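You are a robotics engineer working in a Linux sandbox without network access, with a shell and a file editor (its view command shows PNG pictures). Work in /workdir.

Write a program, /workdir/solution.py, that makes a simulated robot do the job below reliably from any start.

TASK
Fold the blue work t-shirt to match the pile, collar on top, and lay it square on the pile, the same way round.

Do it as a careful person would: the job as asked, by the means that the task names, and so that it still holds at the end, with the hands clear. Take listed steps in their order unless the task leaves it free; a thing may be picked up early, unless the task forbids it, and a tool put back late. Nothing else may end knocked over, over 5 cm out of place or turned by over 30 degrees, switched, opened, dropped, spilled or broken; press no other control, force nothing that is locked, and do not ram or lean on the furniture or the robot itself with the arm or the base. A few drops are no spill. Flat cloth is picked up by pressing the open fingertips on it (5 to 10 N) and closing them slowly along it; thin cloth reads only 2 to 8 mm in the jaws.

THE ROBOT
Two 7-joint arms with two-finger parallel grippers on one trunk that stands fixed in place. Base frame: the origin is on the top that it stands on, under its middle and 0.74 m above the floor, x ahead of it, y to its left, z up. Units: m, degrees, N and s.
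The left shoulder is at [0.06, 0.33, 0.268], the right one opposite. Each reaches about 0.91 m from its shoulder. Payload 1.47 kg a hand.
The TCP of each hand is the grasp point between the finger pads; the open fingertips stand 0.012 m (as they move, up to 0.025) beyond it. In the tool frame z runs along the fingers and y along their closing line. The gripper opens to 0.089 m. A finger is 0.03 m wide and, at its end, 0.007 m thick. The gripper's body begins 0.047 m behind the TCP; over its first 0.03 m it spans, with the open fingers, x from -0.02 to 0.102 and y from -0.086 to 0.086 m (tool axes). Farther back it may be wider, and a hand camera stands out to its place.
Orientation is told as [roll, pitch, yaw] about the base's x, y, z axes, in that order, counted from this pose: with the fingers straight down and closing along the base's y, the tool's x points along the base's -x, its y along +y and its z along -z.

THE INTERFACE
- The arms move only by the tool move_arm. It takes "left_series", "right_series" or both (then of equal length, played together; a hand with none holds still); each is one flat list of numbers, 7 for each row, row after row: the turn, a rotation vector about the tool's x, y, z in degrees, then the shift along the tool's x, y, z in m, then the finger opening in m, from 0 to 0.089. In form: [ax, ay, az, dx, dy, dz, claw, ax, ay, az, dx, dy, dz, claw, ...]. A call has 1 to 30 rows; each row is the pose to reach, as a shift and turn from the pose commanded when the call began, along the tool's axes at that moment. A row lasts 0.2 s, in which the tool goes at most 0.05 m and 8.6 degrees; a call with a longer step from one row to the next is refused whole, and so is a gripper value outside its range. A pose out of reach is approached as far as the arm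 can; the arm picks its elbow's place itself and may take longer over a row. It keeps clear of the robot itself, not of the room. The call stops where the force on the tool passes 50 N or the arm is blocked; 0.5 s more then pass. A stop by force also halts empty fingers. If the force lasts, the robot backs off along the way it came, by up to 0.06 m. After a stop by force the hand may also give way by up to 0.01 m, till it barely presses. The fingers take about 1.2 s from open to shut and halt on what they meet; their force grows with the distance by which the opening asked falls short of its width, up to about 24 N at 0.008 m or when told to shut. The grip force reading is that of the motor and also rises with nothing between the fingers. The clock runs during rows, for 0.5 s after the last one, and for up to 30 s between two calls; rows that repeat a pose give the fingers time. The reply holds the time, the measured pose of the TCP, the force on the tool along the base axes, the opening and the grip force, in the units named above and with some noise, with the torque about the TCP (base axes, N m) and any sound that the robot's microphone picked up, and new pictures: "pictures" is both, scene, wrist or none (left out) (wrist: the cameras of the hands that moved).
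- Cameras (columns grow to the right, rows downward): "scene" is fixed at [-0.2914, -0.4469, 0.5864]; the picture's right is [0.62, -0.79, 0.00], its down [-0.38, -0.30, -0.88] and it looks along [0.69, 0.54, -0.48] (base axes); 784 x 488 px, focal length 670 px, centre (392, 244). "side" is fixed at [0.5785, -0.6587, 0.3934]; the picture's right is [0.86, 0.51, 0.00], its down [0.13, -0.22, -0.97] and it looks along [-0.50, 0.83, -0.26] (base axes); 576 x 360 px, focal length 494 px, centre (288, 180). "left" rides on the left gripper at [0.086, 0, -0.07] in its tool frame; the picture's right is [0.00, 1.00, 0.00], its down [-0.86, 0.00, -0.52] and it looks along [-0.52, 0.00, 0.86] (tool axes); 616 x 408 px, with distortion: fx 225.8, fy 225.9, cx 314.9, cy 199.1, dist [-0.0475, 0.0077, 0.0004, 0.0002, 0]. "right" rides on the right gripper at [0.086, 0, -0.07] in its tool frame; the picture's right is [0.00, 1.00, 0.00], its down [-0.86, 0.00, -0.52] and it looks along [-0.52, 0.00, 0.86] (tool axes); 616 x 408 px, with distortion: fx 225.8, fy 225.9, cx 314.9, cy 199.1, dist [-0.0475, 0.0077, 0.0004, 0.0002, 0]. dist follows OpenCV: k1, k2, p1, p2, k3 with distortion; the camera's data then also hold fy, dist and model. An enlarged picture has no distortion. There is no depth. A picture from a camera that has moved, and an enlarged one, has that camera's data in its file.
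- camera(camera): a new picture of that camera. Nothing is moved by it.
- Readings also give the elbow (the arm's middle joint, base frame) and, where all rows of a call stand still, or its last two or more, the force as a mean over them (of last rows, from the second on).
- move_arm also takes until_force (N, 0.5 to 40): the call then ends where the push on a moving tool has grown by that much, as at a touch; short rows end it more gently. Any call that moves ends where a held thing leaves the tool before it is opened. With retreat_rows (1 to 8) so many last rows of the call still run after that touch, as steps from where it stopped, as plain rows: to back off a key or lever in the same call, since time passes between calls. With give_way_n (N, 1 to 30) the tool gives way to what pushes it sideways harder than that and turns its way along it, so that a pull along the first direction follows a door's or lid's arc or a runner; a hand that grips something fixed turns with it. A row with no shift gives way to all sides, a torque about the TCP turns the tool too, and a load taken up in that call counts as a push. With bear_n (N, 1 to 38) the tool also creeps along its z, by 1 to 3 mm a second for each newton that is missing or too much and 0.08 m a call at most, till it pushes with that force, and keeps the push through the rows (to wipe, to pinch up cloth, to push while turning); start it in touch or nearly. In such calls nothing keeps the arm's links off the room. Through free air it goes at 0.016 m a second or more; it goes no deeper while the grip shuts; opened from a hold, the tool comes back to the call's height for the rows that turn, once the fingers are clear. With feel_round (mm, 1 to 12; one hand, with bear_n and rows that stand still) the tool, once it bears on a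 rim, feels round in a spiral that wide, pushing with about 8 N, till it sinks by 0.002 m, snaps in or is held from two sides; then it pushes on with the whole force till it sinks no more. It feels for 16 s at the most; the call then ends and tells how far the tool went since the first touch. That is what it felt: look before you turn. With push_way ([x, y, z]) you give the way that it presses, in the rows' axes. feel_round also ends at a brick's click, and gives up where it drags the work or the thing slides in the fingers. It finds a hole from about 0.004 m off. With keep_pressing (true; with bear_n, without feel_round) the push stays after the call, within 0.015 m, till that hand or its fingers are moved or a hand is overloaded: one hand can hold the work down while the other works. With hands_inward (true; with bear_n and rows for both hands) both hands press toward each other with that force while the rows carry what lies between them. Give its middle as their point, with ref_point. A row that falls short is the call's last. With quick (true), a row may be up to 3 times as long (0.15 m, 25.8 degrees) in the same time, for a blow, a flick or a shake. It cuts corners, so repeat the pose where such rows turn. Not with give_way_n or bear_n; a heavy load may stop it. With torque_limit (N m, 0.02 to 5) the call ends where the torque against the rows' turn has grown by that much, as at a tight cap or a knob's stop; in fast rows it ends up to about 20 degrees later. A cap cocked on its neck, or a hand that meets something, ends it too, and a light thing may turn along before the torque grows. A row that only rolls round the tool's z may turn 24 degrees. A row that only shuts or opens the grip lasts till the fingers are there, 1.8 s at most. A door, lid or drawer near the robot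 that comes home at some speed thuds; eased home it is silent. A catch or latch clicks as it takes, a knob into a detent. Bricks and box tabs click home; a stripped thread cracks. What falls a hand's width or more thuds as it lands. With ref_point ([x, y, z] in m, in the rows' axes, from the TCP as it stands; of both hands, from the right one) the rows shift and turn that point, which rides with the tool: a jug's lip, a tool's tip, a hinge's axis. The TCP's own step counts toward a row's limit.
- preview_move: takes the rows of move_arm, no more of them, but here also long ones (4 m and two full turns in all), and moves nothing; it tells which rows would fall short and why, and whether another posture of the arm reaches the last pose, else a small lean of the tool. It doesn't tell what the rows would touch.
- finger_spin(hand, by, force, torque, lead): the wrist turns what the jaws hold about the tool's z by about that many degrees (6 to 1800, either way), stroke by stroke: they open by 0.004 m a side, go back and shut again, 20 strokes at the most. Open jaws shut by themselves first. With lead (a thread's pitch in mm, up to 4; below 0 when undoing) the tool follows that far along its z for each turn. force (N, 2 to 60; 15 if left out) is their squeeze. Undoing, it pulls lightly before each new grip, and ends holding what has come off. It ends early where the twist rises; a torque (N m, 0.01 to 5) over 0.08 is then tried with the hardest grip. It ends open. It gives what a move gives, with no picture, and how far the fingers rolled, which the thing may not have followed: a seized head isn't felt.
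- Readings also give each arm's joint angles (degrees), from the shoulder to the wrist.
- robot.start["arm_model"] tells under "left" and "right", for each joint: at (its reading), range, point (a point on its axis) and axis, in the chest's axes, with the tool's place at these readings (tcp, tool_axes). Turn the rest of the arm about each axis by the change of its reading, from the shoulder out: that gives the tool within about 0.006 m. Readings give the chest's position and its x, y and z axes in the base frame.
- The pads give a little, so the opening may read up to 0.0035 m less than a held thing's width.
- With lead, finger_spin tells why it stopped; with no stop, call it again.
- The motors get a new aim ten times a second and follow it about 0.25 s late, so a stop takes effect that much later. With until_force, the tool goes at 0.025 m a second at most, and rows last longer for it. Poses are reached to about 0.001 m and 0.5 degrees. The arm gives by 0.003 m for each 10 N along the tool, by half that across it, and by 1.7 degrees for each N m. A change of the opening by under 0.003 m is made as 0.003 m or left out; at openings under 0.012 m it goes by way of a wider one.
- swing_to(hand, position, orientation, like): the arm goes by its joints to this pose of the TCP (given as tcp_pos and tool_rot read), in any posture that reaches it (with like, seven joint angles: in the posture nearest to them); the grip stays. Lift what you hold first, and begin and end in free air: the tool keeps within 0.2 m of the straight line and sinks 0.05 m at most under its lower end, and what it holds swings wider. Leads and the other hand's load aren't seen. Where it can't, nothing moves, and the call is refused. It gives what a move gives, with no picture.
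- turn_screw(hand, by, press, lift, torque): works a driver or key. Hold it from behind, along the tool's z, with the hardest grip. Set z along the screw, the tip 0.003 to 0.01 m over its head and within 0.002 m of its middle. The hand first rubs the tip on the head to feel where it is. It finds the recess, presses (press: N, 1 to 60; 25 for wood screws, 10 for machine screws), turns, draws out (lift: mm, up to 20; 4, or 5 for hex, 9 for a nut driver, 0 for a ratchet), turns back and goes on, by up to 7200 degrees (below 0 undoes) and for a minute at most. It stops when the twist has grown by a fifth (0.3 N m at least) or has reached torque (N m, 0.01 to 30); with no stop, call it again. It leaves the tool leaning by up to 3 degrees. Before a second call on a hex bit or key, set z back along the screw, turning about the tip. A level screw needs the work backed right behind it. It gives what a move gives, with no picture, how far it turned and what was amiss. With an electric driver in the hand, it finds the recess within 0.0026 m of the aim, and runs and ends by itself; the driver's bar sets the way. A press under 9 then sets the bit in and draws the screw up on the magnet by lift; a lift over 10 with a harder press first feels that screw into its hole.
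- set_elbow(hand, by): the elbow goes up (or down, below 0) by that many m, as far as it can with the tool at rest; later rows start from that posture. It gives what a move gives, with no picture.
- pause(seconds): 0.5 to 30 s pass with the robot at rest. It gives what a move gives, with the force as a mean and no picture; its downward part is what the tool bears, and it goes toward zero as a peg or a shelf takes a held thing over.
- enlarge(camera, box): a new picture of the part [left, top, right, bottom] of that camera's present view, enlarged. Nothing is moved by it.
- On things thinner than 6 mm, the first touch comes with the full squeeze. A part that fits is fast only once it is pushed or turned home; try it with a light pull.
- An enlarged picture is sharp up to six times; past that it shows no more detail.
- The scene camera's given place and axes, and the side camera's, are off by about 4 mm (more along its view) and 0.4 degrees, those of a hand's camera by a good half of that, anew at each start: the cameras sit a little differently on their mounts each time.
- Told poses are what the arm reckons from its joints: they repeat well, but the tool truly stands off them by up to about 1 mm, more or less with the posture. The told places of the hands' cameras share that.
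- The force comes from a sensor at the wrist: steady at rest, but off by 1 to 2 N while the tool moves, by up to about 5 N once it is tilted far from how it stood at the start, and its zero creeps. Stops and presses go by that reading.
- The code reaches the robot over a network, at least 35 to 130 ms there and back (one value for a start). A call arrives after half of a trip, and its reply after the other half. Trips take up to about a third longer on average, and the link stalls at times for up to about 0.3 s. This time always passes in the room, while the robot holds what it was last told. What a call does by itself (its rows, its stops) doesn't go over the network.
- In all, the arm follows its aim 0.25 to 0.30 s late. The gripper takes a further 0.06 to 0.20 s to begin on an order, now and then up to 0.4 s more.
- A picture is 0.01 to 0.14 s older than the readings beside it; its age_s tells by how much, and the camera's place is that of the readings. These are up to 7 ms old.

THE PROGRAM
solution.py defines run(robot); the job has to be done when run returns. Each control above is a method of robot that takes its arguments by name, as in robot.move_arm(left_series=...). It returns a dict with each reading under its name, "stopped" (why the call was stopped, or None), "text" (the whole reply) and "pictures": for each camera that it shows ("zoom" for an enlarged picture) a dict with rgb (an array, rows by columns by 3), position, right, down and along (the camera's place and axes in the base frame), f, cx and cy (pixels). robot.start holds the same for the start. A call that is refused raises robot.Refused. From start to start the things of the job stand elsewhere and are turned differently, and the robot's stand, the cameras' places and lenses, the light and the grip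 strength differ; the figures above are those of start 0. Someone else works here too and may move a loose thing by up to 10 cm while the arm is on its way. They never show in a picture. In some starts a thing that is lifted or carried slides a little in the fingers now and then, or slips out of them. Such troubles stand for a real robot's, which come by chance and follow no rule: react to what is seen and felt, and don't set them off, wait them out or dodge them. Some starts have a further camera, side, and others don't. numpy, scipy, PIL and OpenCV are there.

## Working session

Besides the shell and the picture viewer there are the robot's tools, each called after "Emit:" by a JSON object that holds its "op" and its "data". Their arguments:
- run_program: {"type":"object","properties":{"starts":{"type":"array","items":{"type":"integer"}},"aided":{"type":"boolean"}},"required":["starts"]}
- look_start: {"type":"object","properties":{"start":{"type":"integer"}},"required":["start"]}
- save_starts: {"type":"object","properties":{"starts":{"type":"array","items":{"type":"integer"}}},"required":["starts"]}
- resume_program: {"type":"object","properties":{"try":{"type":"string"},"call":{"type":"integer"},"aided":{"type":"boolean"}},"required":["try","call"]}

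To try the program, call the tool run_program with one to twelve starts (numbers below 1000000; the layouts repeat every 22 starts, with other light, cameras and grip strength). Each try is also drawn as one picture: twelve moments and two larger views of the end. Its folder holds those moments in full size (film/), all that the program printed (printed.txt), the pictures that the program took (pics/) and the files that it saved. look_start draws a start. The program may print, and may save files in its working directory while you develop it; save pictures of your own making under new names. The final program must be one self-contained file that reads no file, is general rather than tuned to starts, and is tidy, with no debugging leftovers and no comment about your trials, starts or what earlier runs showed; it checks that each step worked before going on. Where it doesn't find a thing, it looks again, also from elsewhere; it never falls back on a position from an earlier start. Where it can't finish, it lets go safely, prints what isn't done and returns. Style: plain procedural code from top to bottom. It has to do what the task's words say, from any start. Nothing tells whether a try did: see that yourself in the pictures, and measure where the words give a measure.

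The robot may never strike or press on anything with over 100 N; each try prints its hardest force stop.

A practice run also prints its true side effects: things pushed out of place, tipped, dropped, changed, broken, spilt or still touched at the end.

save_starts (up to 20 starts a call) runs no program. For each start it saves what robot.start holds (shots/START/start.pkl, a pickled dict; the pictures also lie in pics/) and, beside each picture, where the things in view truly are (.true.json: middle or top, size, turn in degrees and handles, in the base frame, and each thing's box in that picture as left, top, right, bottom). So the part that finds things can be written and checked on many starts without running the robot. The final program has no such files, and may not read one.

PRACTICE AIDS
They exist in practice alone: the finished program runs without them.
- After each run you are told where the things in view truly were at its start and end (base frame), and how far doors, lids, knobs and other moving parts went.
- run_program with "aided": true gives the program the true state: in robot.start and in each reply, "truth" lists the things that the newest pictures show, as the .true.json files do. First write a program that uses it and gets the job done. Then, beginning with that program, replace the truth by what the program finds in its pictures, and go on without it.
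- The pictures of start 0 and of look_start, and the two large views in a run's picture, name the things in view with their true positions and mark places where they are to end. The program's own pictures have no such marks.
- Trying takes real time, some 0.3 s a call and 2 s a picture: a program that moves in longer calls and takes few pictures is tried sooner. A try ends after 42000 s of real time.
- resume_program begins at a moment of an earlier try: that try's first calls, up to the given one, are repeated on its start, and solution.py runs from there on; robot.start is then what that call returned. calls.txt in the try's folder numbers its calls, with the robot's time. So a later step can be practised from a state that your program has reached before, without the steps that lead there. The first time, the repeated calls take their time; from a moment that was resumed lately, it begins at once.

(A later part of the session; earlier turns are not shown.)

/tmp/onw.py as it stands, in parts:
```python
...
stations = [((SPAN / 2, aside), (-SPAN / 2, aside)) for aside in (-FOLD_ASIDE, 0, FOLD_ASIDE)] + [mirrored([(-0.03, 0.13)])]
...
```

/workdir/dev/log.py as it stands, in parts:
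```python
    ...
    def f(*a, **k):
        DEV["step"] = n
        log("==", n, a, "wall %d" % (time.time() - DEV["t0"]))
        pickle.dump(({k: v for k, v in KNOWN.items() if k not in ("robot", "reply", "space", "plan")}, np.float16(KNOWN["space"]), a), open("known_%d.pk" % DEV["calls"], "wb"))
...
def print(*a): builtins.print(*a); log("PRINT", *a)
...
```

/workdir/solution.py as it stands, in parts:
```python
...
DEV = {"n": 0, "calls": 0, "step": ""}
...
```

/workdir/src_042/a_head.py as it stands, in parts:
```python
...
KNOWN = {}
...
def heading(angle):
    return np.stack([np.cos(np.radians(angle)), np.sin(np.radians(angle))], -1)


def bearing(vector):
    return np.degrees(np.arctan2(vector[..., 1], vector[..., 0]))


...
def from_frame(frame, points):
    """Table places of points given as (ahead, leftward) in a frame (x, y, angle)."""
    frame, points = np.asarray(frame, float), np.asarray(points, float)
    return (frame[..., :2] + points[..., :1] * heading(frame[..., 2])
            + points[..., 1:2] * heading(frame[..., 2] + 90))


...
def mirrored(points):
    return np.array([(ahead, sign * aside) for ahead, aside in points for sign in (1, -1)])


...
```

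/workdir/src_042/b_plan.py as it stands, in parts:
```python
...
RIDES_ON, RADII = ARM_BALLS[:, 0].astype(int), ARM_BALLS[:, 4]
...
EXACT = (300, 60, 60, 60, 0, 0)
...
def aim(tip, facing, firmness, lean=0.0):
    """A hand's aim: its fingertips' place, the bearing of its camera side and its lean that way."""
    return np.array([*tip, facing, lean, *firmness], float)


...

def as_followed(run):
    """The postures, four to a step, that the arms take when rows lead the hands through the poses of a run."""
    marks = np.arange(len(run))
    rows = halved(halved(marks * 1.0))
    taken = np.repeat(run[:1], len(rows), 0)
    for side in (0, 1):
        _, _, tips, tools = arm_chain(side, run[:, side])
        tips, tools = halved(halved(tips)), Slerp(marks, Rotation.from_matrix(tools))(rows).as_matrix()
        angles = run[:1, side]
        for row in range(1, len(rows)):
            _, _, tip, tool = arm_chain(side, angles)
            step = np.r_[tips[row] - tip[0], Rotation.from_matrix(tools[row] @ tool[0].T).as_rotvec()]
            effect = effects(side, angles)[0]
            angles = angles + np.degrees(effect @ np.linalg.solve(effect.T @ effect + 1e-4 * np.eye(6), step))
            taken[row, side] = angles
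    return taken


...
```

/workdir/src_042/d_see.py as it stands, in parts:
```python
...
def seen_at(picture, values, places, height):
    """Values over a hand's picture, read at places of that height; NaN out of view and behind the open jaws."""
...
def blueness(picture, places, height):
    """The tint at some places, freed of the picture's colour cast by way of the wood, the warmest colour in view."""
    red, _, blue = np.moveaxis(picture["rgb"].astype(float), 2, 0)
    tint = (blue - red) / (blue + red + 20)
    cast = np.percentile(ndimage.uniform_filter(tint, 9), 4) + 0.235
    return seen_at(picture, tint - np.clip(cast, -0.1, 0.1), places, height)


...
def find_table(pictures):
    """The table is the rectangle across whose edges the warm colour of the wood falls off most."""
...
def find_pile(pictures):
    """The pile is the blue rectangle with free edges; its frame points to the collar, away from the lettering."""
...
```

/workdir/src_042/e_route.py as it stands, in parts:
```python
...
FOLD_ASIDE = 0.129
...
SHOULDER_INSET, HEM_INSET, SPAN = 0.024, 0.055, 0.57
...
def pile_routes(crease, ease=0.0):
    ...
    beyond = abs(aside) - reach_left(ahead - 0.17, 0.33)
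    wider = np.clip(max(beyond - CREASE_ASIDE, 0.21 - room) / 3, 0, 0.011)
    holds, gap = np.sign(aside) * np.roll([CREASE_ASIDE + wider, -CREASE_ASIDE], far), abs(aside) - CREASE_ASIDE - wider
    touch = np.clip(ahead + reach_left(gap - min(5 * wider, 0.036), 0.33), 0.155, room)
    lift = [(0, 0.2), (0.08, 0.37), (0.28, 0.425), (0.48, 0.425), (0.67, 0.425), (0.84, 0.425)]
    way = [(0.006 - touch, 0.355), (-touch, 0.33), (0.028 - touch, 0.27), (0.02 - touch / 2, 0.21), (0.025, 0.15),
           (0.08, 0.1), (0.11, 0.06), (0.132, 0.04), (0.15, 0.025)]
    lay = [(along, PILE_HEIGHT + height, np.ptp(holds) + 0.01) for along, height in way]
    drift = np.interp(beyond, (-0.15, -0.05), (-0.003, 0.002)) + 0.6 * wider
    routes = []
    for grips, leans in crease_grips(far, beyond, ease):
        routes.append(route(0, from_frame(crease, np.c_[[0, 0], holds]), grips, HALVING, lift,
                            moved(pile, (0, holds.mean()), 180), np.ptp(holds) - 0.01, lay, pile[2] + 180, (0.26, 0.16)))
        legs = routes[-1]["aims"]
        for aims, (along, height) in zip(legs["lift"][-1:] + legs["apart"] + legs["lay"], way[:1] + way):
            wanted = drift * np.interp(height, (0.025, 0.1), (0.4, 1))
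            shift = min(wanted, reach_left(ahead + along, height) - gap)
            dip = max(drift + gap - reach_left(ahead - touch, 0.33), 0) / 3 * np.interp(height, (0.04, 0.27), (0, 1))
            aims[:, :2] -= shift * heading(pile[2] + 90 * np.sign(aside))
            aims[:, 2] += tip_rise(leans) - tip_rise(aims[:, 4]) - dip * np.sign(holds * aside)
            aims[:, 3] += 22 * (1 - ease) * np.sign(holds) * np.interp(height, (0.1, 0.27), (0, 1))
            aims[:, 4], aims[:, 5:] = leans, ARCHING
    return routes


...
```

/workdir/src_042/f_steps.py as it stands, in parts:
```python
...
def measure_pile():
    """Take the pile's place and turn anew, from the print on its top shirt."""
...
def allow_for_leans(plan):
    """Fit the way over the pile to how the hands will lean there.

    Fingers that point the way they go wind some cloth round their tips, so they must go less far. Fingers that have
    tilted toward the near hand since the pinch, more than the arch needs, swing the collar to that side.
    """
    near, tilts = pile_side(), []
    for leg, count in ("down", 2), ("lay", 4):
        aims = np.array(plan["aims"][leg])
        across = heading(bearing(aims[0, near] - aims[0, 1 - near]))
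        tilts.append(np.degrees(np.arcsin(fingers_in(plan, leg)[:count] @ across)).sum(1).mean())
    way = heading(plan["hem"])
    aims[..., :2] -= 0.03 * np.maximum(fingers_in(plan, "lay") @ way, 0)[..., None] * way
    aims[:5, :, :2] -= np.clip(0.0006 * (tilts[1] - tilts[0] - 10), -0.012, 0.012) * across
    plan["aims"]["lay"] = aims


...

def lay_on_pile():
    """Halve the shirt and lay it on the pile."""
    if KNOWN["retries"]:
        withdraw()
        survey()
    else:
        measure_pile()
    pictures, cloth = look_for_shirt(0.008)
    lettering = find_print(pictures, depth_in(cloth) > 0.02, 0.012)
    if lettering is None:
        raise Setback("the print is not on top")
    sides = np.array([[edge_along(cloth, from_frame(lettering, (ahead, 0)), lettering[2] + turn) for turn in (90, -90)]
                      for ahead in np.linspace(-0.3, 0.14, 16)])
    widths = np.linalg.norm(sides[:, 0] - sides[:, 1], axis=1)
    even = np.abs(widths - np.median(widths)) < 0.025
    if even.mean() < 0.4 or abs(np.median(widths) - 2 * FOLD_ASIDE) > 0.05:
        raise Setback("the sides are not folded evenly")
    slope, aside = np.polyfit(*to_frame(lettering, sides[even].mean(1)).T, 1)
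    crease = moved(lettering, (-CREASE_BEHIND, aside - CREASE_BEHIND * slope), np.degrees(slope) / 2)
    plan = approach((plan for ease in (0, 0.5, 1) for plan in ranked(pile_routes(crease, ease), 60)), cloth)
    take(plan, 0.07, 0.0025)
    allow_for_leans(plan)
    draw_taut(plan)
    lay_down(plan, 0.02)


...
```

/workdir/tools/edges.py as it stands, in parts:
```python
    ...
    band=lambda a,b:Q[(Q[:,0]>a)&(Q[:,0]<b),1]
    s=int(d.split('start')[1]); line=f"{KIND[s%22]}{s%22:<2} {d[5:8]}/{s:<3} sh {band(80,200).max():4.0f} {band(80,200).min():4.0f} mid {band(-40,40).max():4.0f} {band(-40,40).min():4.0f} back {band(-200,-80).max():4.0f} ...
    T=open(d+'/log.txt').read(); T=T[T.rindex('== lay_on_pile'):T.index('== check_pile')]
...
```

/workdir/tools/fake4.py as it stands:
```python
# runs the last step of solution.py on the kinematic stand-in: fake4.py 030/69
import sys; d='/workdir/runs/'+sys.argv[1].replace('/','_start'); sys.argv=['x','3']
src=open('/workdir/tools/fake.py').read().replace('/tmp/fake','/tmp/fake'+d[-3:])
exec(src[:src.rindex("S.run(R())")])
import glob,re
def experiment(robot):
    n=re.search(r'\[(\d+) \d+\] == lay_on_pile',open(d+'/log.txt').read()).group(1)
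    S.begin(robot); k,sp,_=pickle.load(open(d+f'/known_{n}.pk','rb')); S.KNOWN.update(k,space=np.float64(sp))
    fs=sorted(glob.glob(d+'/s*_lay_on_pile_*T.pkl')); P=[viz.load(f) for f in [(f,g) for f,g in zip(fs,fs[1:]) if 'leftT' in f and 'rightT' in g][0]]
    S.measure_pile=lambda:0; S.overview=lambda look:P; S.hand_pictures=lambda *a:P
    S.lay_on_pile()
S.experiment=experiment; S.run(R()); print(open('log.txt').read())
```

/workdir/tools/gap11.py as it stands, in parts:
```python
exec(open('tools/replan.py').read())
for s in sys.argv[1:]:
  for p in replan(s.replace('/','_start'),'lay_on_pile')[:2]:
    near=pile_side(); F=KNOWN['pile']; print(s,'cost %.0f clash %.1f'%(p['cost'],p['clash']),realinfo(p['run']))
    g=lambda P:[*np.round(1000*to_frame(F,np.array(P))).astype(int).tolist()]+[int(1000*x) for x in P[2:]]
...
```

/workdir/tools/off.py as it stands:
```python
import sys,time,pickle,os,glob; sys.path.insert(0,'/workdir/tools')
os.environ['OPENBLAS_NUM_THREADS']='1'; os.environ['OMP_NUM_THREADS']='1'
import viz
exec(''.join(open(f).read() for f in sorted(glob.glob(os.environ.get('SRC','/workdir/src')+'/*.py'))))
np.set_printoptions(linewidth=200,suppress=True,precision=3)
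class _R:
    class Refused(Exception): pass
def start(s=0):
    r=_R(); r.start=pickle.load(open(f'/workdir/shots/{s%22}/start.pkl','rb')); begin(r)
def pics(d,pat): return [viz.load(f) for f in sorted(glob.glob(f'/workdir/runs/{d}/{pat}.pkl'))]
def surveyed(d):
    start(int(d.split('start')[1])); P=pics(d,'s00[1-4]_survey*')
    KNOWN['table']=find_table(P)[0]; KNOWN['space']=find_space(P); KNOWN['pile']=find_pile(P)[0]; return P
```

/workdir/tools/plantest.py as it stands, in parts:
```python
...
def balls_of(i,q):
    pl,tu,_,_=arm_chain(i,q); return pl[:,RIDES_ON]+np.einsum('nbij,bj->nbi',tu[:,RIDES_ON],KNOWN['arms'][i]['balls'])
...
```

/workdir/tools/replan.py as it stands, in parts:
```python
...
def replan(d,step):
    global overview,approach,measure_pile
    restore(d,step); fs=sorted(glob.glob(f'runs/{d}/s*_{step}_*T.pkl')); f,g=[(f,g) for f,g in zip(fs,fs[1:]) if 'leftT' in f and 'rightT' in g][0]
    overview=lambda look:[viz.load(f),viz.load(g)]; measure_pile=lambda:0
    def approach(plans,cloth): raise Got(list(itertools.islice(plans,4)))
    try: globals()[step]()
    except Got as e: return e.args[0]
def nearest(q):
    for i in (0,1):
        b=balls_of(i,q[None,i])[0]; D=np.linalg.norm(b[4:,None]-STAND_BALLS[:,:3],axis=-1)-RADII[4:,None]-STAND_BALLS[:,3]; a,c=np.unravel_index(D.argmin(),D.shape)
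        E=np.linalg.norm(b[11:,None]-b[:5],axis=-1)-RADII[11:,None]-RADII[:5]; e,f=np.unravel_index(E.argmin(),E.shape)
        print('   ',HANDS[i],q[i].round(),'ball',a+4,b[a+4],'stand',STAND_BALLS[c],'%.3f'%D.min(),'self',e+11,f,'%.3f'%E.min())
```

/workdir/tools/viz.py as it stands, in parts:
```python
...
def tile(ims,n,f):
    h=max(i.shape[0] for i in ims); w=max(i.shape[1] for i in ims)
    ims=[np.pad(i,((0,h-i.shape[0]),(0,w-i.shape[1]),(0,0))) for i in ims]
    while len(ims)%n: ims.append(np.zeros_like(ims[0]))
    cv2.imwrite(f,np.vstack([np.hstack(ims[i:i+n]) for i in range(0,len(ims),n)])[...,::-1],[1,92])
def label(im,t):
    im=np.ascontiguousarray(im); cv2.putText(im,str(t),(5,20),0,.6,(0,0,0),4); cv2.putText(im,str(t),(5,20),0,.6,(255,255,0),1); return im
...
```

```bash
cd /workdir && cat > tools/row9.py <<'E'
exec(open('tools/replan.py').read())
for s in sys.argv[1:]:
  for p in replan(s.replace('/','_start'),'lay_on_pile')[:2]:
    R=as_followed(p['run'])[::4]; print(s,'cost %.0f'%p['cost'],'hover',p['run'][0,1].round(),'plan',p['run'][9,1].round(),'followed',R[9,1].round())
    b=balls_of(1,R[9:10,1])[0]; E=np.linalg.norm(b[16:,None]-b[:13],axis=-1)-RADII[16:,None]-RADII[:13]; e,f=np.unravel_index(E.argmin(),E.shape); print('    hand ball',e+16,f,'%.3f'%E.min()); nearest(R[9]); sys.stdout.flush()
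print(KNOWN['arms'][1]['range'].T)
E
(python3 tools/row9.py 042/264 042/286 > /tmp/t1.txt 2>&1 & python3 tools/row9.py 042/308 042/270 > /tmp/t2.txt 2>&1; wait); cat /tmp/t1.txt /tmp/t2.txt | grep -v '^    left' | cut -c1-220
```

```text
042/264 cost 43 hover [  6. -47.  43. 165.  30.  47.  22.] plan [  27.  -62.  -44.   93.  -56.  155. -144.] followed [  32.  -65.  -42.   91.  -56.  160. -138.]
    hand ball 20 9 0.021
    right [  32.  -65.  -42.   91.  -56.  160. -138.] ball 4 [-0.086 -0.422  0.347] stand [ 0.06  -0.33   0.17   0.062] 0.135 self 20 4 0.182
042/264 cost 48 hover [ 11. -50.  18. 173.  46.  48.  12.] plan [  27.  -61.  -44.   92.  -55.  156. -143.] followed [  32.  -65.  -42.   91.  -56.  160. -138.]
    hand ball 20 9 0.022
    right [  32.  -65.  -42.   91.  -56.  160. -138.] ball 4 [-0.086 -0.422  0.348] stand [ 0.06  -0.33   0.17   0.062] 0.136 self 22 4 0.182
042/286 cost 49 hover [  9. -47.  40. 167.  28.  43.  21.] plan [  29.  -62.  -44.   93.  -58.  157. -145.] followed [  34.  -66.  -42.   92.  -59.  161. -140.]
    hand ball 20 9 0.016
    right [  34.  -66.  -42.   92.  -59.  161. -140.] ball 4 [-0.084 -0.426  0.347] stand [ 0.06  -0.33   0.17   0.062] 0.135 self 20 4 0.182
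042/286 cost 53 hover [ 15. -49.  34. 171.  27.  37.  22.] plan [  29.  -62.  -44.   92.  -58.  157. -144.] followed [  36.  -67.  -41.   90.  -59.  164. -136.]
    hand ball 20 9 0.016
    right [  36.  -67.  -41.   90.  -59.  164. -136.] ball 4 [-0.081 -0.434  0.341] stand [ 0.06  -0.33   0.17   0.062] 0.133 self 22 4 0.177
[[-175. -116. -175.   -3. -175.  -95. -175.]
 [ 175.  118.  175.  181.  175.  178.  175.]]
042/308 cost 44 hover [  7. -47.  44. 165.  29.  43.  22.] plan [  28.  -61.  -45.   92.  -56.  156. -143.] followed [  33.  -65.  -43.   91.  -56.  161. -138.]
    hand ball 20 9 0.020
    right [  33.  -65.  -43.   91.  -56.  161. -138.] ball 4 [-0.084 -0.424  0.349] stand [ 0.06  -0.33   0.17   0.062] 0.136 self 22 4 0.182
042/308 cost 52 hover [ 11. -37.  26. 162.  29.  47.  23.] plan [  29.  -61.  -46.   91.  -55.  157. -142.] followed [  37.  -67.  -42.   89.  -55.  164. -133.]
    hand ball 18 7 0.016
    right [  37.  -67.  -42.   89.  -55.  164. -133.] ball 4 [-0.08  -0.434  0.343] stand [ 0.06  -0.33   0.17   0.062] 0.134 self 22 4 0.174
042/270 cost 53 hover [  2. -47.  50. 161.  34.  46.  21.] plan [  26.  -58.  -50.   90.  -45.  157. -135.] followed [  31.  -62.  -48.   89.  -45.  161. -129.]
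    hand ball 18 9 0.022
    right [  31.  -62.  -48.   89.  -45.  161. -129.] ball 4 [-0.084 -0.415  0.358] stand [ 0.06  -0.33   0.17   0.062] 0.140 self 22 4 0.165
042/270 cost 60 hover [ -1. -43.  60. 155.  17.  49.  31.] plan [  26.  -58.  -49.   90.  -45.  157. -134.] followed [  34.  -65.  -46.   88.  -44.  164. -123.]
    hand ball 18 9 0.009
    right [  34.  -65.  -46.   88.  -44.  164. -123.] ball 4 [-0.083 -0.425  0.349] stand [ 0.06  -0.33   0.17   0.062] 0.136 self 22 4 0.159
[[-175. -116. -175.   -3. -175.  -95. -175.]
 [ 175.  118.  175.  181.  175.  178.  175.]]
```

```bash
cd /workdir && python3 - <<'E'
def sub(f,*a):
    s=open(f).read()
    for o,n in zip(a[::2],a[1::2]):
        assert s.count(o)==1,o; s=s.replace(o,n)
    open(f,'w').write(s)
sub('src/e_route.py','drift = np.interp(beyond, (-0.15, -0.05), (-0.003, 0.002)) + 0.6 * wider','drift = 0.002 + 0.6 * wider',
 '0.33), 0) / 3 * np.interp(height, (0.04','0.33), 0) / 2.5 * np.interp(height, (0.04')
sub('src/f_steps.py','tilts[0] - 10), -0.012, 0.012)','tilts[0] - 10), 0, 0.012)')
E
bash tools/build.sh final; python3 tools/fake4.py 042/308 2>&1 | tail -5 | cut -c1-200; ls runs/042_start308/pics | tr '\n' ' '; cat runs/042_start308/pics/*right.json | head -c 700; cat tools/packs.py; awk 'length>130' solution.py | wc -l
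```

```text
1186 /tmp/main.py
Traceback (most recent call last):
  File "/workdir/tools/fake4.py", line 12, in <module>
    S.experiment=experiment; S.run(R()); print(open('log.txt').read())
                                               ~~~~^^^^^^^^^^^
FileNotFoundError: [Errno 2] No such file or directory: 'log.txt'
000_left.json 000_left.png 000_right.json 000_right.png 000_scene.json 000_scene.png 000_side.json 000_side.png 004_left.json 004_left.png 005_right.json 005_right.png 008_left.json 008_left.png 009_right.json 009_right.png 015_right.json 015_right.png 020_left.json 020_left.png 021_right.json 021_right.png 028_left.json 028_left.png 029_right.json 029_right.png 037_scene.json 037_scene.png 038_side.json 038_side.png 048_left.json 048_left.png 049_right.json 049_right.png 056_left.json 056_left.png 057_right.json 057_right.png 065_scene.json 065_scene.png 066_side.json 066_side.png 076_left.json 076_left.png 077_right.json 077_right.png 083_left.json 083_left.png 084_right.json 084_right.png 091_scene.json 091_scene.png 092_side.json 092_side.png 094_scene.json 094_scene.png 095_side.json 095_side.png 104_right.json 104_right.png 109_left.json 109_left.png 110_right.json 110_right.png 116_left.json 116_left.png 117_right.json 117_right.png 124_scene.json 124_scene.png 125_side.json 125_side.png 127_scene.json 127_scene.png 128_side.json 128_side.png 137_right.json 137_right.png 138_left.json 138_left.png 139_zoom.json 139_zoom.png 140_right.json 140_right.png 141_zoom.json 141_zoom.png 142_scene.json 142_scene.png 143_zoom.json 143_zoom.png 144_side.json 144_side.png 145_zoom.json 145_zoom.png {"position": [0.3626, -0.3159, 0.333], "right": [0.0024, 1.0, 0.0043], "down": [0.857, -0.0043, 0.5153], "along": [0.5153, 0.0025, -0.857], "f": 225.8, "cx": 314.9,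 "cy": 199.1, "fy": 225.9, "dist": [-0.0475, 0.0077, 0.0004, 0.0002, 0], "model": "radial", "age_s": 0.023}{"position": [0.458, -0.2396, 0.6271], "right": [0.0016, -1.0, -0.0042], "down": [-0.8974, -0.0033, 0.4411], "along": [-0.4411, 0.003, -0.8974], "f": 225.8, "cx": 314.9, "cy": 199.1, "fy": 225.9, "dist": [-0.0475, 0.0077, 0.0004, 0.0002, 0], "model": "radial", "age_s": 0.047}{"position": [0.4881, -0.2395, 0.6486], "right": [0.0007, -1.0, -0.0009], "down": [-0.9998, -0.0007, 0.0184], "along": [-0.0184, 0.0009, -0.9998], "f": 2# per run: pile before / pack after in the pile's frame, then oblique zooms
exec(open('/workdir/tools/off.py').read())
ims=[]; S=int(sys.argv[2]) if len(sys.argv)>2 else 380; N=int(sys.argv[3]) if len(sys.argv)>3 else 4
def raw(p,U,h):
    r=np.concatenate([U,np.full(U.shape[:-1]+(1,),h)],-1)-p['position']; d=r@p['along']
    return cv2.remap(p['rgb'],np.float32(p['cx']+p['f']*(r@p['right'])/d-.5),np.float32(p['cy']+p.get('fy',p['f'])*(r@p['down'])/d-.5),cv2.INTER_AREA)
for d in sorted(sum([glob.glob('runs/'+p) for p in sys.argv[1].split(',')],[])):
    fs=sorted(glob.glob(d+'/s*pack*zoom.pkl')); groups=[]
    for f in fs:
        n=int(os.path.basename(f)[1:4])
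        if not groups or n>last+1: groups.append([])
        groups[-1].append(f); last=n
    if len(sys.argv)>4: groups=groups[-int(sys.argv[4]):]
    for g in groups:
        P=[viz.load(f) for f in g]; pile=P[0]['known']['pile']; P.sort(key=lambda p:np.linalg.norm(p['position'][:2]-pile[:2]))
        res=.46/S; L=np.stack(np.meshgrid(*[np.arange(S)*-res+.23]*2,indexing='ij'),-1)
        im=np.uint8(255*(raw(P[0],from_frame(pile,L),.072)/255)**.75).copy(); px=lambda q:np.int32((.23-np.array(q))/res)[::-1]
        cv2.rectangle(im,px((.18,.14)),px((-.18,-.14)),(255,0,0),1)
        for t in P[0]['truth'] or []:
            if t['name'].startswith('blue'):
                for k,Q in enumerate(t['own_corners']+[t['neck']]): q=px(to_frame(pile,Q)); cv2.circle(im,q,2,(255,0,0),-1); cv2.putText(im,'0123N'[k],q+[3,0],0,.4,(255,0,0),1)
        row=[viz.label(im,d.split('/')[1].replace('_start',' ')+' '+os.path.basename(g[0])[:4])]
        for p in P[1:N]: s=S/max(p['rgb'].shape[:2]); row.append(np.uint8(255*(cv2.resize(p['rgb'],None,fx=s,fy=s,interpolation=cv2.INTER_AREA)/255)**.75))
        ims+=row+[np.zeros((1,1,3),np.uint8)]*(N-len(row))
viz.tile(ims,N*(1800//S//N),'view/a.jpg')
1
```

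```bash
cd /workdir && awk 'length>126 {print FILENAME": "FNR": "length": "$0}' src/*.py; cat > tools/final.py <<'E'
# judge runs of the final build from pics/: pile before (green outline) and pack after, in the pile's frame
exec(open('/workdir/tools/off.py').read())
import json,shutil
KIND={**{k:'A' for k in (0,6,10)},**{k:'B' for k in (1,5,9,11,12,18,19,21)},15:'b',16:'b',**{k:'C' for k in (2,7,17)},**{k:'D' for k in (3,4,8,13,14,20)}}
def load(f):
    p={k:np.array(v) if isinstance(v,list) else v for k,v in json.load(open(f[:-3]+'json')).items()}; p['rgb']=cv2.imread(f)[...,::-1].copy(); return p
S=440; res=.46/S; ims=[]; L=np.stack(np.meshgrid(*[np.arange(S)*-res+.23]*2,indexing='ij'),-1)
def outline(p,F,h):
    m=ndimage.binary_fill_holes(ndimage.binary_opening(np.nan_to_num(blueness(p,from_frame(F,L),h))>0.02,iterations=2)); lab=ndimage.label(m)[0]; m=lab==lab[S//2,S//2]; Q=L[m]*1000
    band=lambda a,b:Q[(Q[:,0]>a)&(Q[:,0]<b),1]
    return m,f"sh {band(80,200).max():4.0f} {band(80,200).min():4.0f} mid {band(-40,40).max():4.0f} {band(-40,40).min():4.0f} back {band(-200,-80).max():4.0f} {band(-200,-80).min():4.0f} len {Q[:,0].max():4.0f} {Q[:,0].min():4.0f}"
for d in sorted(sum([glob.glob('runs/'+a) for a in sys.argv[1].split(',')],[])):
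    s=int(d.split('start')[1]); start(s)
    if not os.path.exists(d+'/kept'): shutil.copytree(d+'/pics',d+'/kept')
    P=[load(f) for f in sorted(glob.glob(d+'/kept/*t.png')) if '/000_' not in f]
    KNOWN['table']=find_table(P[:4])[0]; KNOWN['pile']=find_pile(P[:4])[0]
    V=[p for p in P[4:] if np.linalg.norm(p['position']-P[4]['position'])<.04]
    view_of_pile=lambda:[V[-2]]; measure_pile(); F=KNOWN['pile']
    m0,t0=outline(V[-2],F,.055); m1,t1=outline(V[-1],F,.07); over=ndimage.distance_transform_edt(~m0)[m1].max()*res*1000
    print(f'{KIND[s%22]}{s%22:<2} {d[5:8]}/{s:<4}',t1,'| pile',t0,'| over %.0f'%over)
    im=np.uint8(255*(np.nan_to_num(np.stack([seen_at(V[-1],V[-1]['rgb'][...,c]*1.,from_frame(F,L),.072) for c in range(3)],-1))/255)**.75).copy()
    cv2.drawContours(im,cv2.findContours(np.uint8(m0),0,1)[0],-1,(0,255,0),1); ims.append(viz.label(im,d[5:].replace('_start',' ')+f' {KIND[s%22]}{s%22}'))
viz.tile(ims,4,'view/a.jpg')
E
python3 tools/final.py 042_start308,042_start296,041_start247
```

```text
src/e_route.py: 134: 127:         leaders = [plan for rank, plan in enumerate(plans) if all(plan["aims"] is not other["aims"] for other in plans[:rank])]
src/e_route.py: 178: 127:     lay = [(ahead, height, SPAN + 0.02) for ahead, height in [(0.09, 0.507), (-0.032, 0.372), (-0.118, 0.312), (-0.139, 0.253),
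src/e_route.py: 181: 128:     stations = [((SPAN / 2, aside), (-SPAN / 2, aside)) for aside in (-FOLD_ASIDE, 0, FOLD_ASIDE)] + [mirrored([(-0.03, 0.13)])]
src/f_steps.py: 29: 134:     aims[side] = aim((*KNOWN["shoulders"][side] + reach * heading(bearing(way)), 0.49), bearing(way), EXACT, min(90 * reach - 22, 18))
src/f_steps.py: 192: 129:     shoulder = edge_along(cloth, from_frame(neck, (-0.1, 0.94 * sign * FOLD_ASIDE)), neck[2]) - SHOULDER_INSET * heading(neck[2])
B5  041/247  sh  143 -144 mid  147 -143 back  154 -133 len  175 -184 | pile sh  147 -148 mid  152 -147 back  158 -137 len  180 -190 | over 0
A10 042/296  sh  161 -139 mid  158 -138 back  146 -136 len  184 -185 | pile sh  162 -148 mid  158 -145 back  147 -143 len  190 -189 | over 0
A0  042/308  sh  139 -148 mid  134 -144 back  139 -137 len  184 -176 | pile sh  140 -156 mid  136 -151 back  140 -144 len  189 -180 | over 0
```

```bash
cd /workdir && sed -i 's/V\[-2\]/V[0]/g' tools/final.py && python3 tools/final.py 042_start308,042_start296,041_start247; rm -rf runs/04[12]*/kept; python3 - <<'E'
def sub(f,*a):
    s=open(f).read()
    for o,n in zip(a[::2],a[1::2]):
        assert s.count(o)==1,o; s=s.replace(o,n)
    open(f,'w').write(s)
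sub('src/e_route.py','''        leaders = [plan for rank, plan in enumerate(plans) if all(plan["aims"] is not other["aims"] for other in plans[:rank])]''',
'''        leaders = [plan for rank, plan in enumerate(plans)
                   if all(plan["aims"] is not other["aims"] for other in plans[:rank])]''',
'''    lay = [(ahead, height, SPAN + 0.02) for ahead, height in [(0.09, 0.507), (-0.032, 0.372), (-0.118, 0.312), (-0.139, 0.253),
                                                              (-0.012, 0.141), (0.048, 0.076), (0.106, 0.018)]]''',
'''    lay = [(ahead, height, SPAN + 0.02) for ahead, height in [
        (0.09, 0.507), (-0.032, 0.372), (-0.118, 0.312), (-0.139, 0.253), (-0.012, 0.141), (0.048, 0.076), (0.106, 0.018)]]''',
''' for aside in (-FOLD_ASIDE, 0, FOLD_ASIDE)] + [mirrored([(-0.03, 0.13)])]''',
''' for aside in (-FOLD_ASIDE, 0, FOLD_ASIDE)]
    stations.append(mirrored([(-0.03, 0.13)]))''')
sub('src/f_steps.py','''    aims[side] = aim((*KNOWN["shoulders"][side] + reach * heading(bearing(way)), 0.49), bearing(way), EXACT, min(90 * reach - 22, 18))''',
'''    place = KNOWN["shoulders"][side] + reach * heading(bearing(way))
    aims[side] = aim((*place, 0.49), bearing(way), EXACT, min(90 * reach - 22, 18))''',
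'''neck[2]) - SHOULDER_INSET * heading(neck[2])''','''neck[2])
    shoulder -= SHOULDER_INSET * heading(neck[2])''')
E
grep -n "SHIRT_LENGTH" src/*.py; python3 - <<'E'
import re,glob
s=''.join(open(f).read() for f in sorted(glob.glob('/workdir/src/*.py')))
for n in set(re.findall(r'^def (\w+)',s,re.M)+re.findall(r'\b[A-Z][A-Z_]{3,}\b',s)):
    if len(re.findall(r'\b'+n+r'\b',s))<2: print('unused',n)
E
```

```text
B5  041/247  sh  133 -155 mid  140 -152 back  152 -138 len  178 -182 | pile sh  139 -139 mid  137 -139 back  132 -140 len  174 -179 | over 22
A10 042/296  sh  168 -133 mid  163 -134 back  145 -139 len  186 -186 | pile sh  139 -141 mid  137 -141 back  135 -139 len  174 -180 | over 31
A0  042/308  sh  147 -139 mid  142 -141 back  131 -146 len  174 -190 | pile sh  138 -140 mid  136 -139 back  132 -139 len  172 -180 | over 15
src/a_head.py:25:SHIRT_LENGTH = 0.685
unused BORDER_CONSTANT
unused SHIRT_LENGTH
unused INTER_LINEAR
```

```bash
cd /workdir && sed -i '/^SHIRT_LENGTH/d' src/a_head.py && bash tools/build.sh && python3 tools/fake4.py 042/308 2>&1 | tail -4 | cut -c1-160; bash tools/build.sh final && cp -r src src_043 && grep -c "DEV\|pickle\|open(" solution.py; ls
```

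```text
1189 /tmp/main.py
[20 0]  at [ 0.343 -0.541  0.193] [ 0.338 -0.666  0.187] err [0. 0.] dq [1. 2.] out [63. -0.] w [35. 35.] F [0. 0.] q [ 62.8  75.   26.1  35.   13.   13.8 -49. 
[20 0]    -> lay_on_pile None
[20 0] END wall 37

1189 /tmp/main.py
0
dev
pics
runs
shots
solution.py
src
src_038
src_040
src_041
src_042
src_043
start0
tools
view
```

Emit:
{"op": "run_program", "data": {"starts": [400,401,402,403,404,405,406,407,408,409,410,411]}}

```text
start 400: the program ran to its end; ended at 319 s after 98 calls; force stops 0; side effects: none; picture: runs/043_start400/film.png
truly, at the start (base frame, m): blue work t-shirt middle [0.273, 0.305, 0.019], its own corners (two of the hem, then the upper outer ends) [[0.363, 0.087, 0.002], [0.182, 0.511, 0.002], [0.101, 0.564, 0.023], [0.399, 0.023, 0.018]], the middle of its top edge [0.236, 0.299, 0.039], 29% lying open; folded work t-shirt middle [0.37, -0.26, 0.049], turned 88.0 degrees; folded work t-shirt middle [0.36, -0.254, 0.029], turned 90.0 degrees; folded work t-shirt middle [0.354, -0.257, 0.009], turned 87.0 degrees
truly, at the end (base frame, m): blue work t-shirt middle [0.384, -0.256, 0.073], its own corners (two of the hem, then the upper outer ends) [[0.228, -0.308, 0.063], [0.231, -0.142, 0.064], [0.305, -0.294, 0.082], [0.293, -0.293, 0.069]], the middle of its top edge [0.208, -0.226, 0.06], 27% lying open
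Not done: the shirt does not lie square on the pile; it hangs over by 0.026 m, and its print is 0.009 m and 6 degrees off.

start 401: the program ran to its end; ended at 328 s after 103 calls; force stops 0; side effects: none; picture: runs/043_start401/film.png
truly, at the start (base frame, m): blue work t-shirt middle [0.28, 0.023, 0.019], its own corners (two of the hem, then the upper outer ends) [[0.471, -0.121, 0.002], [0.089, 0.144, 0.002], [0.005, 0.136, 0.01], [0.536, -0.15, 0.01]], the middle of its top edge [0.206, -0.06, 0.002], 31% lying open; folded work t-shirt middle [0.547, -0.457, 0.049], turned 142.0 degrees; folded work t-shirt middle [0.542, -0.464, 0.029], turned 143.0 degrees; folded work t-shirt middle [0.544, -0.473, 0.009], turned 141.0 degrees
truly, at the end (base frame, m): blue work t-shirt middle [0.549, -0.441, 0.076], its own corners (two of the hem, then the upper outer ends) [[0.503, -0.564, 0.064], [0.432, -0.502, 0.077], [0.47, -0.504, 0.086], [0.522, -0.522, 0.089]], the middle of its top edge [0.446, -0.579, 0.061], 28% lying open

start 402: the program ran to its end; ended at 341 s after 103 calls; force stops 0; side effects: none; picture: runs/043_start402/film.png
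truly, at the start (base frame, m): blue work t-shirt middle [0.207, -0.007, 0.019], its own corners (two of the hem, then the upper outer ends) [[0.198, -0.244, 0.002], [0.221, 0.219, 0.001], [0.162, 0.295, 0.017], [0.202, -0.311, 0.015]], the middle of its top edge [0.122, 0.013, 0.03], 30% lying open
truly, at the end (base frame, m): blue work t-shirt middle [0.201, -0.575, 0.073], its own corners (two of the hem, then the upper outer ends) [[0.04, -0.631, 0.069], [0.061, -0.48, 0.064], [0.1, -0.526, 0.073], [0.124, -0.53, 0.083]], the middle of its top edge [0.019, -0.585, 0.061], 28% lying open

start 403: the program ran to its end; ended at 332 s after 103 calls; force stops 0; side effects: none; picture: runs/043_start403/film.png
truly, at the start (base frame, m): blue work t-shirt middle [0.222, 0.047, 0.019], its own corners (two of the hem, then the upper outer ends) [[0.221, 0.281, 0.002], [0.236, -0.181, 0.002], [0.296, -0.239, 0.013], [0.207, 0.347, 0.017]], the middle of its top edge [0.305, 0.033, 0.038], 30% lying open; folded work t-shirt middle [0.224, 0.579, 0.049], turned -88.0 degrees; folded work t-shirt middle [0.233, 0.577, 0.029], turned -87.0 degrees; folded work t-shirt middle [0.239, 0.581, 0.009], turned -90.0 degrees
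truly, at the end (base frame, m): blue work t-shirt middle [0.204, 0.577, 0.073], its own corners (two of the hem, then the upper outer ends) [[0.347, 0.658, 0.064], [0.349, 0.484, 0.063], [0.305, 0.566, 0.076], [0.287, 0.602, 0.065]], the middle of its top edge [0.386, 0.58, 0.061], 28% lying open

start 404: the program ran to its end; ended at 322 s after 98 calls; force stops 0; side effects: none; picture: runs/043_start404/film.png
truly, at the start (base frame, m): blue work t-shirt middle [0.283, 0.324, 0.018], its own corners (two of the hem, then the upper outer ends) [[0.195, 0.105, 0.002], [0.36, 0.537, 0.002], [0.333, 0.622, 0.02], [0.182, 0.035, 0.015]], the middle of its top edge [0.196, 0.368, 0.018], 31% lying open; folded work t-shirt middle [0.351, -0.26, 0.049], turned 98.0 degrees; folded work t-shirt middle [0.342, -0.261, 0.029], turned 99.0 degrees
truly, at the end (base frame, m): blue work t-shirt middle [0.362, -0.253, 0.074], its own corners (two of the hem, then the upper outer ends) [[0.217, -0.349, 0.07], [0.229, -0.226, 0.068], [0.284, -0.263, 0.07], [0.29, -0.247, 0.087]], the middle of its top edge [0.187, -0.288, 0.06], 28% lying open

start 405: the program ran to its end; ended at 325 s after 103 calls; force stops 0; side effects: none; picture: runs/043_start405/film.png
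truly, at the start (base frame, m): blue work t-shirt middle [0.245, -0.028, 0.02], its own corners (two of the hem, then the upper outer ends) [[0.379, -0.221, 0.002], [0.113, 0.156, 0.002], [0.023, 0.175, 0.022], [0.424, -0.281, 0.011]], the middle of its top edge [0.22, -0.032, 0.048], 29% lying open; folded work t-shirt middle [0.642, -0.33, 0.049], turned 134.0 degrees
truly, at the end (base frame, m): blue work t-shirt middle [0.652, -0.319, 0.072], its own corners (two of the hem, then the upper outer ends) [[0.594, -0.473, 0.064], [0.486, -0.361, 0.064], [0.569, -0.347, 0.067], [0.562, -0.359, 0.076]], the middle of its top edge [0.514, -0.439, 0.061], 29% lying open

start 406: the program ran to its end; ended at 334 s after 103 calls; force stops 0; side effects: none; picture: runs/043_start406/film.png
truly, at the start (base frame, m): blue work t-shirt middle [0.273, -0.003, 0.02], its own corners (two of the hem, then the upper outer ends) [[0.187, -0.225, 0.002], [0.351, 0.211, 0.002], [0.321, 0.3, 0.016], [0.175, -0.293, 0.017]], the middle of its top edge [0.24, 0.03, 0.058], 28% lying open; folded work t-shirt middle [0.142, -0.569, 0.049], turned 91.0 degrees
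truly, at the end (base frame, m): blue work t-shirt middle [0.151, -0.572, 0.075], its own corners (two of the hem, then the upper outer ends) [[0.027, -0.627, 0.076], [0.042, -0.532, 0.068], [0.05, -0.536, 0.077], [0.068, -0.584, 0.091]], the middle of its top edge [-0.035, -0.575, 0.061], 28% lying open

start 407: the program ran to its end; ended at 341 s after 103 calls; force stops 0; side effects: none; picture: runs/043_start407/film.png
truly, at the start (base frame, m): blue work t-shirt middle [0.277, 0.023, 0.019], its own corners (two of the hem, then the upper outer ends) [[0.437, -0.15, 0.002], [0.125, 0.192, 0.001], [0.034, 0.2, 0.019], [0.487, -0.193, 0.016]], the middle of its top edge [0.2, -0.002, 0.041], 29% lying open; folded work t-shirt middle [0.582, -0.393, 0.049], turned 129.0 degrees; folded work t-shirt middle [0.567, -0.391, 0.029], turned 130.0 degrees
truly, at the end (base frame, m): blue work t-shirt middle [0.6, -0.382, 0.072], its own corners (two of the hem, then the upper outer ends) [[0.561, -0.551, 0.064], [0.451, -0.409, 0.062], [0.524, -0.43, 0.065], [0.507, -0.428, 0.074]], the middle of its top edge [0.447, -0.491, 0.061], 29% lying open

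start 408: the program ran to its end; ended at 334 s after 103 calls; force stops 0; side effects: none; picture: runs/043_start408/film.png
truly, at the start (base frame, m): blue work t-shirt middle [0.26, 0.023, 0.019], its own corners (two of the hem, then the upper outer ends) [[0.441, -0.123, 0.002], [0.079, 0.161, 0.002], [-0.006, 0.16, 0.012], [0.504, -0.163, 0.016]], the middle of its top edge [0.177, -0.057, 0.005], 30% lying open; folded work t-shirt middle [0.559, -0.438, 0.049], turned 128.0 degrees; folded work t-shirt middle [0.544, -0.436, 0.029], turned 129.0 degrees; folded work t-shirt middle [0.543, -0.443, 0.009], turned 126.0 degrees
truly, at the end (base frame, m): blue work t-shirt middle [0.568, -0.428, 0.073], its own corners (two of the hem, then the upper outer ends) [[0.491, -0.586, 0.064], [0.448, -0.486, 0.076], [0.484, -0.485, 0.076], [0.507, -0.466, 0.088]], the middle of its top edge [0.437, -0.545, 0.061], 28% lying open

start 409: the program ran to its end; ended at 480 s after 144 calls; force stops 0; side effects: none; picture: runs/043_start409/film.png
truly, at the start (base frame, m): blue work t-shirt middle [0.313, 0.324, 0.018], its own corners (two of the hem, then the upper outer ends) [[0.339, 0.09, 0.002], [0.289, 0.549, 0.002], [0.209, 0.615, 0.016], [0.354, 0.012, 0.017]], the middle of its top edge [0.225, 0.324, 0.028], 31% lying open; folded work t-shirt middle [0.366, -0.266, 0.049], turned 85.0 degrees; folded work t-shirt middle [0.356, -0.255, 0.029], turned 86.0 degrees
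truly, at the end (base frame, m): blue work t-shirt middle [0.387, -0.265, 0.074], its own corners (two of the hem, then the upper outer ends) [[0.249, -0.318, 0.065], [0.278, -0.197, 0.06], [0.295, -0.236, 0.076], [0.33, -0.21, 0.085]], the middle of its top edge [0.195, -0.258, 0.061], 28% lying open
Setback in fold_sides: no shoulder lies flat and in reach

start 410: the program ran to its end; ended at 314 s after 98 calls; force stops 0; side effects: none; picture: runs/043_start410/film.png
truly, at the start (base frame, m): blue work t-shirt middle [0.303, 0.267, 0.019], its own corners (two of the hem, then the upper outer ends) [[0.358, 0.036, 0.002], [0.24, 0.482, 0.002], [0.175, 0.544, 0.02], [0.387, -0.026, 0.011]], the middle of its top edge [0.208, 0.256, 0.018], 29% lying open; folded work t-shirt middle [0.367, -0.236, 0.049], turned 88.0 degrees; folded work t-shirt middle [0.356, -0.23, 0.029], turned 89.0 degrees; folded work t-shirt middle [0.351, -0.233, 0.009], turned 87.0 degrees
truly, at the end (base frame, m): blue work t-shirt middle [0.375, -0.24, 0.074], its own corners (two of the hem, then the upper outer ends) [[0.224, -0.323, 0.067], [0.235, -0.185, 0.061], [0.29, -0.225, 0.07], [0.306, -0.183, 0.087]], the middle of its top edge [0.188, -0.237, 0.061], 27% lying open

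start 411: the program ran to its end; ended at 335 s after 103 calls; force stops 0; side effects: none; picture: runs/043_start411/film.png
truly, at the start (base frame, m): blue work t-shirt middle [0.209, 0.049, 0.02], its own corners (two of the hem, then the upper outer ends) [[0.403, -0.088, 0.002], [0.021, 0.173, 0.002], [-0.078, 0.17, 0.024], [0.463, -0.129, 0.013]], the middle of its top edge [0.186, 0.021, 0.041], 29% lying open; folded work t-shirt middle [0.558, -0.352, 0.049], turned 140.0 degrees; folded work t-shirt middle [0.553, -0.36, 0.029], turned 141.0 degrees; folded work t-shirt middle [0.551, -0.366, 0.009], turned 138.0 degrees
truly, at the end (base frame, m): blue work t-shirt middle [0.572, -0.343, 0.072], its own corners (two of the hem, then the upper outer ends) [[0.543, -0.514, 0.062], [0.429, -0.4, 0.062], [0.48, -0.385, 0.076], [0.506, -0.378, 0.081]], the middle of its top edge [0.456, -0.487, 0.061], 30% lying open
```

```bash
cd /workdir; python3 tools/final.py '043*'
```

```text
D4  043/400  sh  134 -170 mid  132 -157 back  132 -138 len  187 -181 | pile sh  139 -139 mid  137 -140 back  133 -141 len  174 -179 | over 31
B5  043/401  sh  139 -158 mid  143 -153 back  144 -143 len  181 -184 | pile sh  139 -140 mid  137 -140 back  133 -141 len  176 -179 | over 19
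A6  043/402  sh  151 -152 mid  146 -143 back  133 -147 len  188 -183 | pile sh  139 -144 mid  138 -141 back  134 -139 len  175 -180 | over 23
C7  043/403  sh  136 -155 mid  134 -154 back  131 -141 len  177 -186 | pile sh  138 -139 mid  136 -139 back  133 -137 len  174 -177 | over 18
D8  043/404  sh  136 -147 mid  136 -146 back  130 -143 len  182 -179 | pile sh  138 -137 mid  136 -138 back  131 -139 len  170 -178 | over 18
B9  043/405  sh  147 -145 mid  144 -143 back  134 -139 len  187 -187 | pile sh  138 -139 mid  137 -139 back  132 -141 len  172 -179 | over 22
A10 043/406  sh  148 -133 mid  143 -138 back  135 -132 len  187 -180 | pile sh  135 -139 mid  134 -139 back  133 -136 len  168 -177 | over 23
B11 043/407  sh  161 -142 mid  151 -141 back  140 -137 len  183 -193 | pile sh  139 -139 mid  138 -140 back  133 -141 len  175 -180 | over 22
B12 043/408  sh  144 -148 mid  140 -145 back  133 -140 len  180 -187 | pile sh  139 -139 mid  137 -140 back  133 -140 len  175 -179 | over 13
D13 043/409  sh  133 -139 mid  138 -137 back  142 -141 len  181 -186 | pile sh  137 -138 mid  136 -139 back  132 -140 len  169 -178 | over 20
D14 043/410  sh  138 -134 mid  137 -134 back  138 -136 len  186 -180 | pile sh  139 -137 mid  137 -138 back  132 -140 len  170 -178 | over 18
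b15 043/411  sh  153 -141 mid  150 -140 back  148 -141 len  184 -187 | pile sh  138 -138 mid  137 -139 back  132 -140 len  174 -179 | over 19
```

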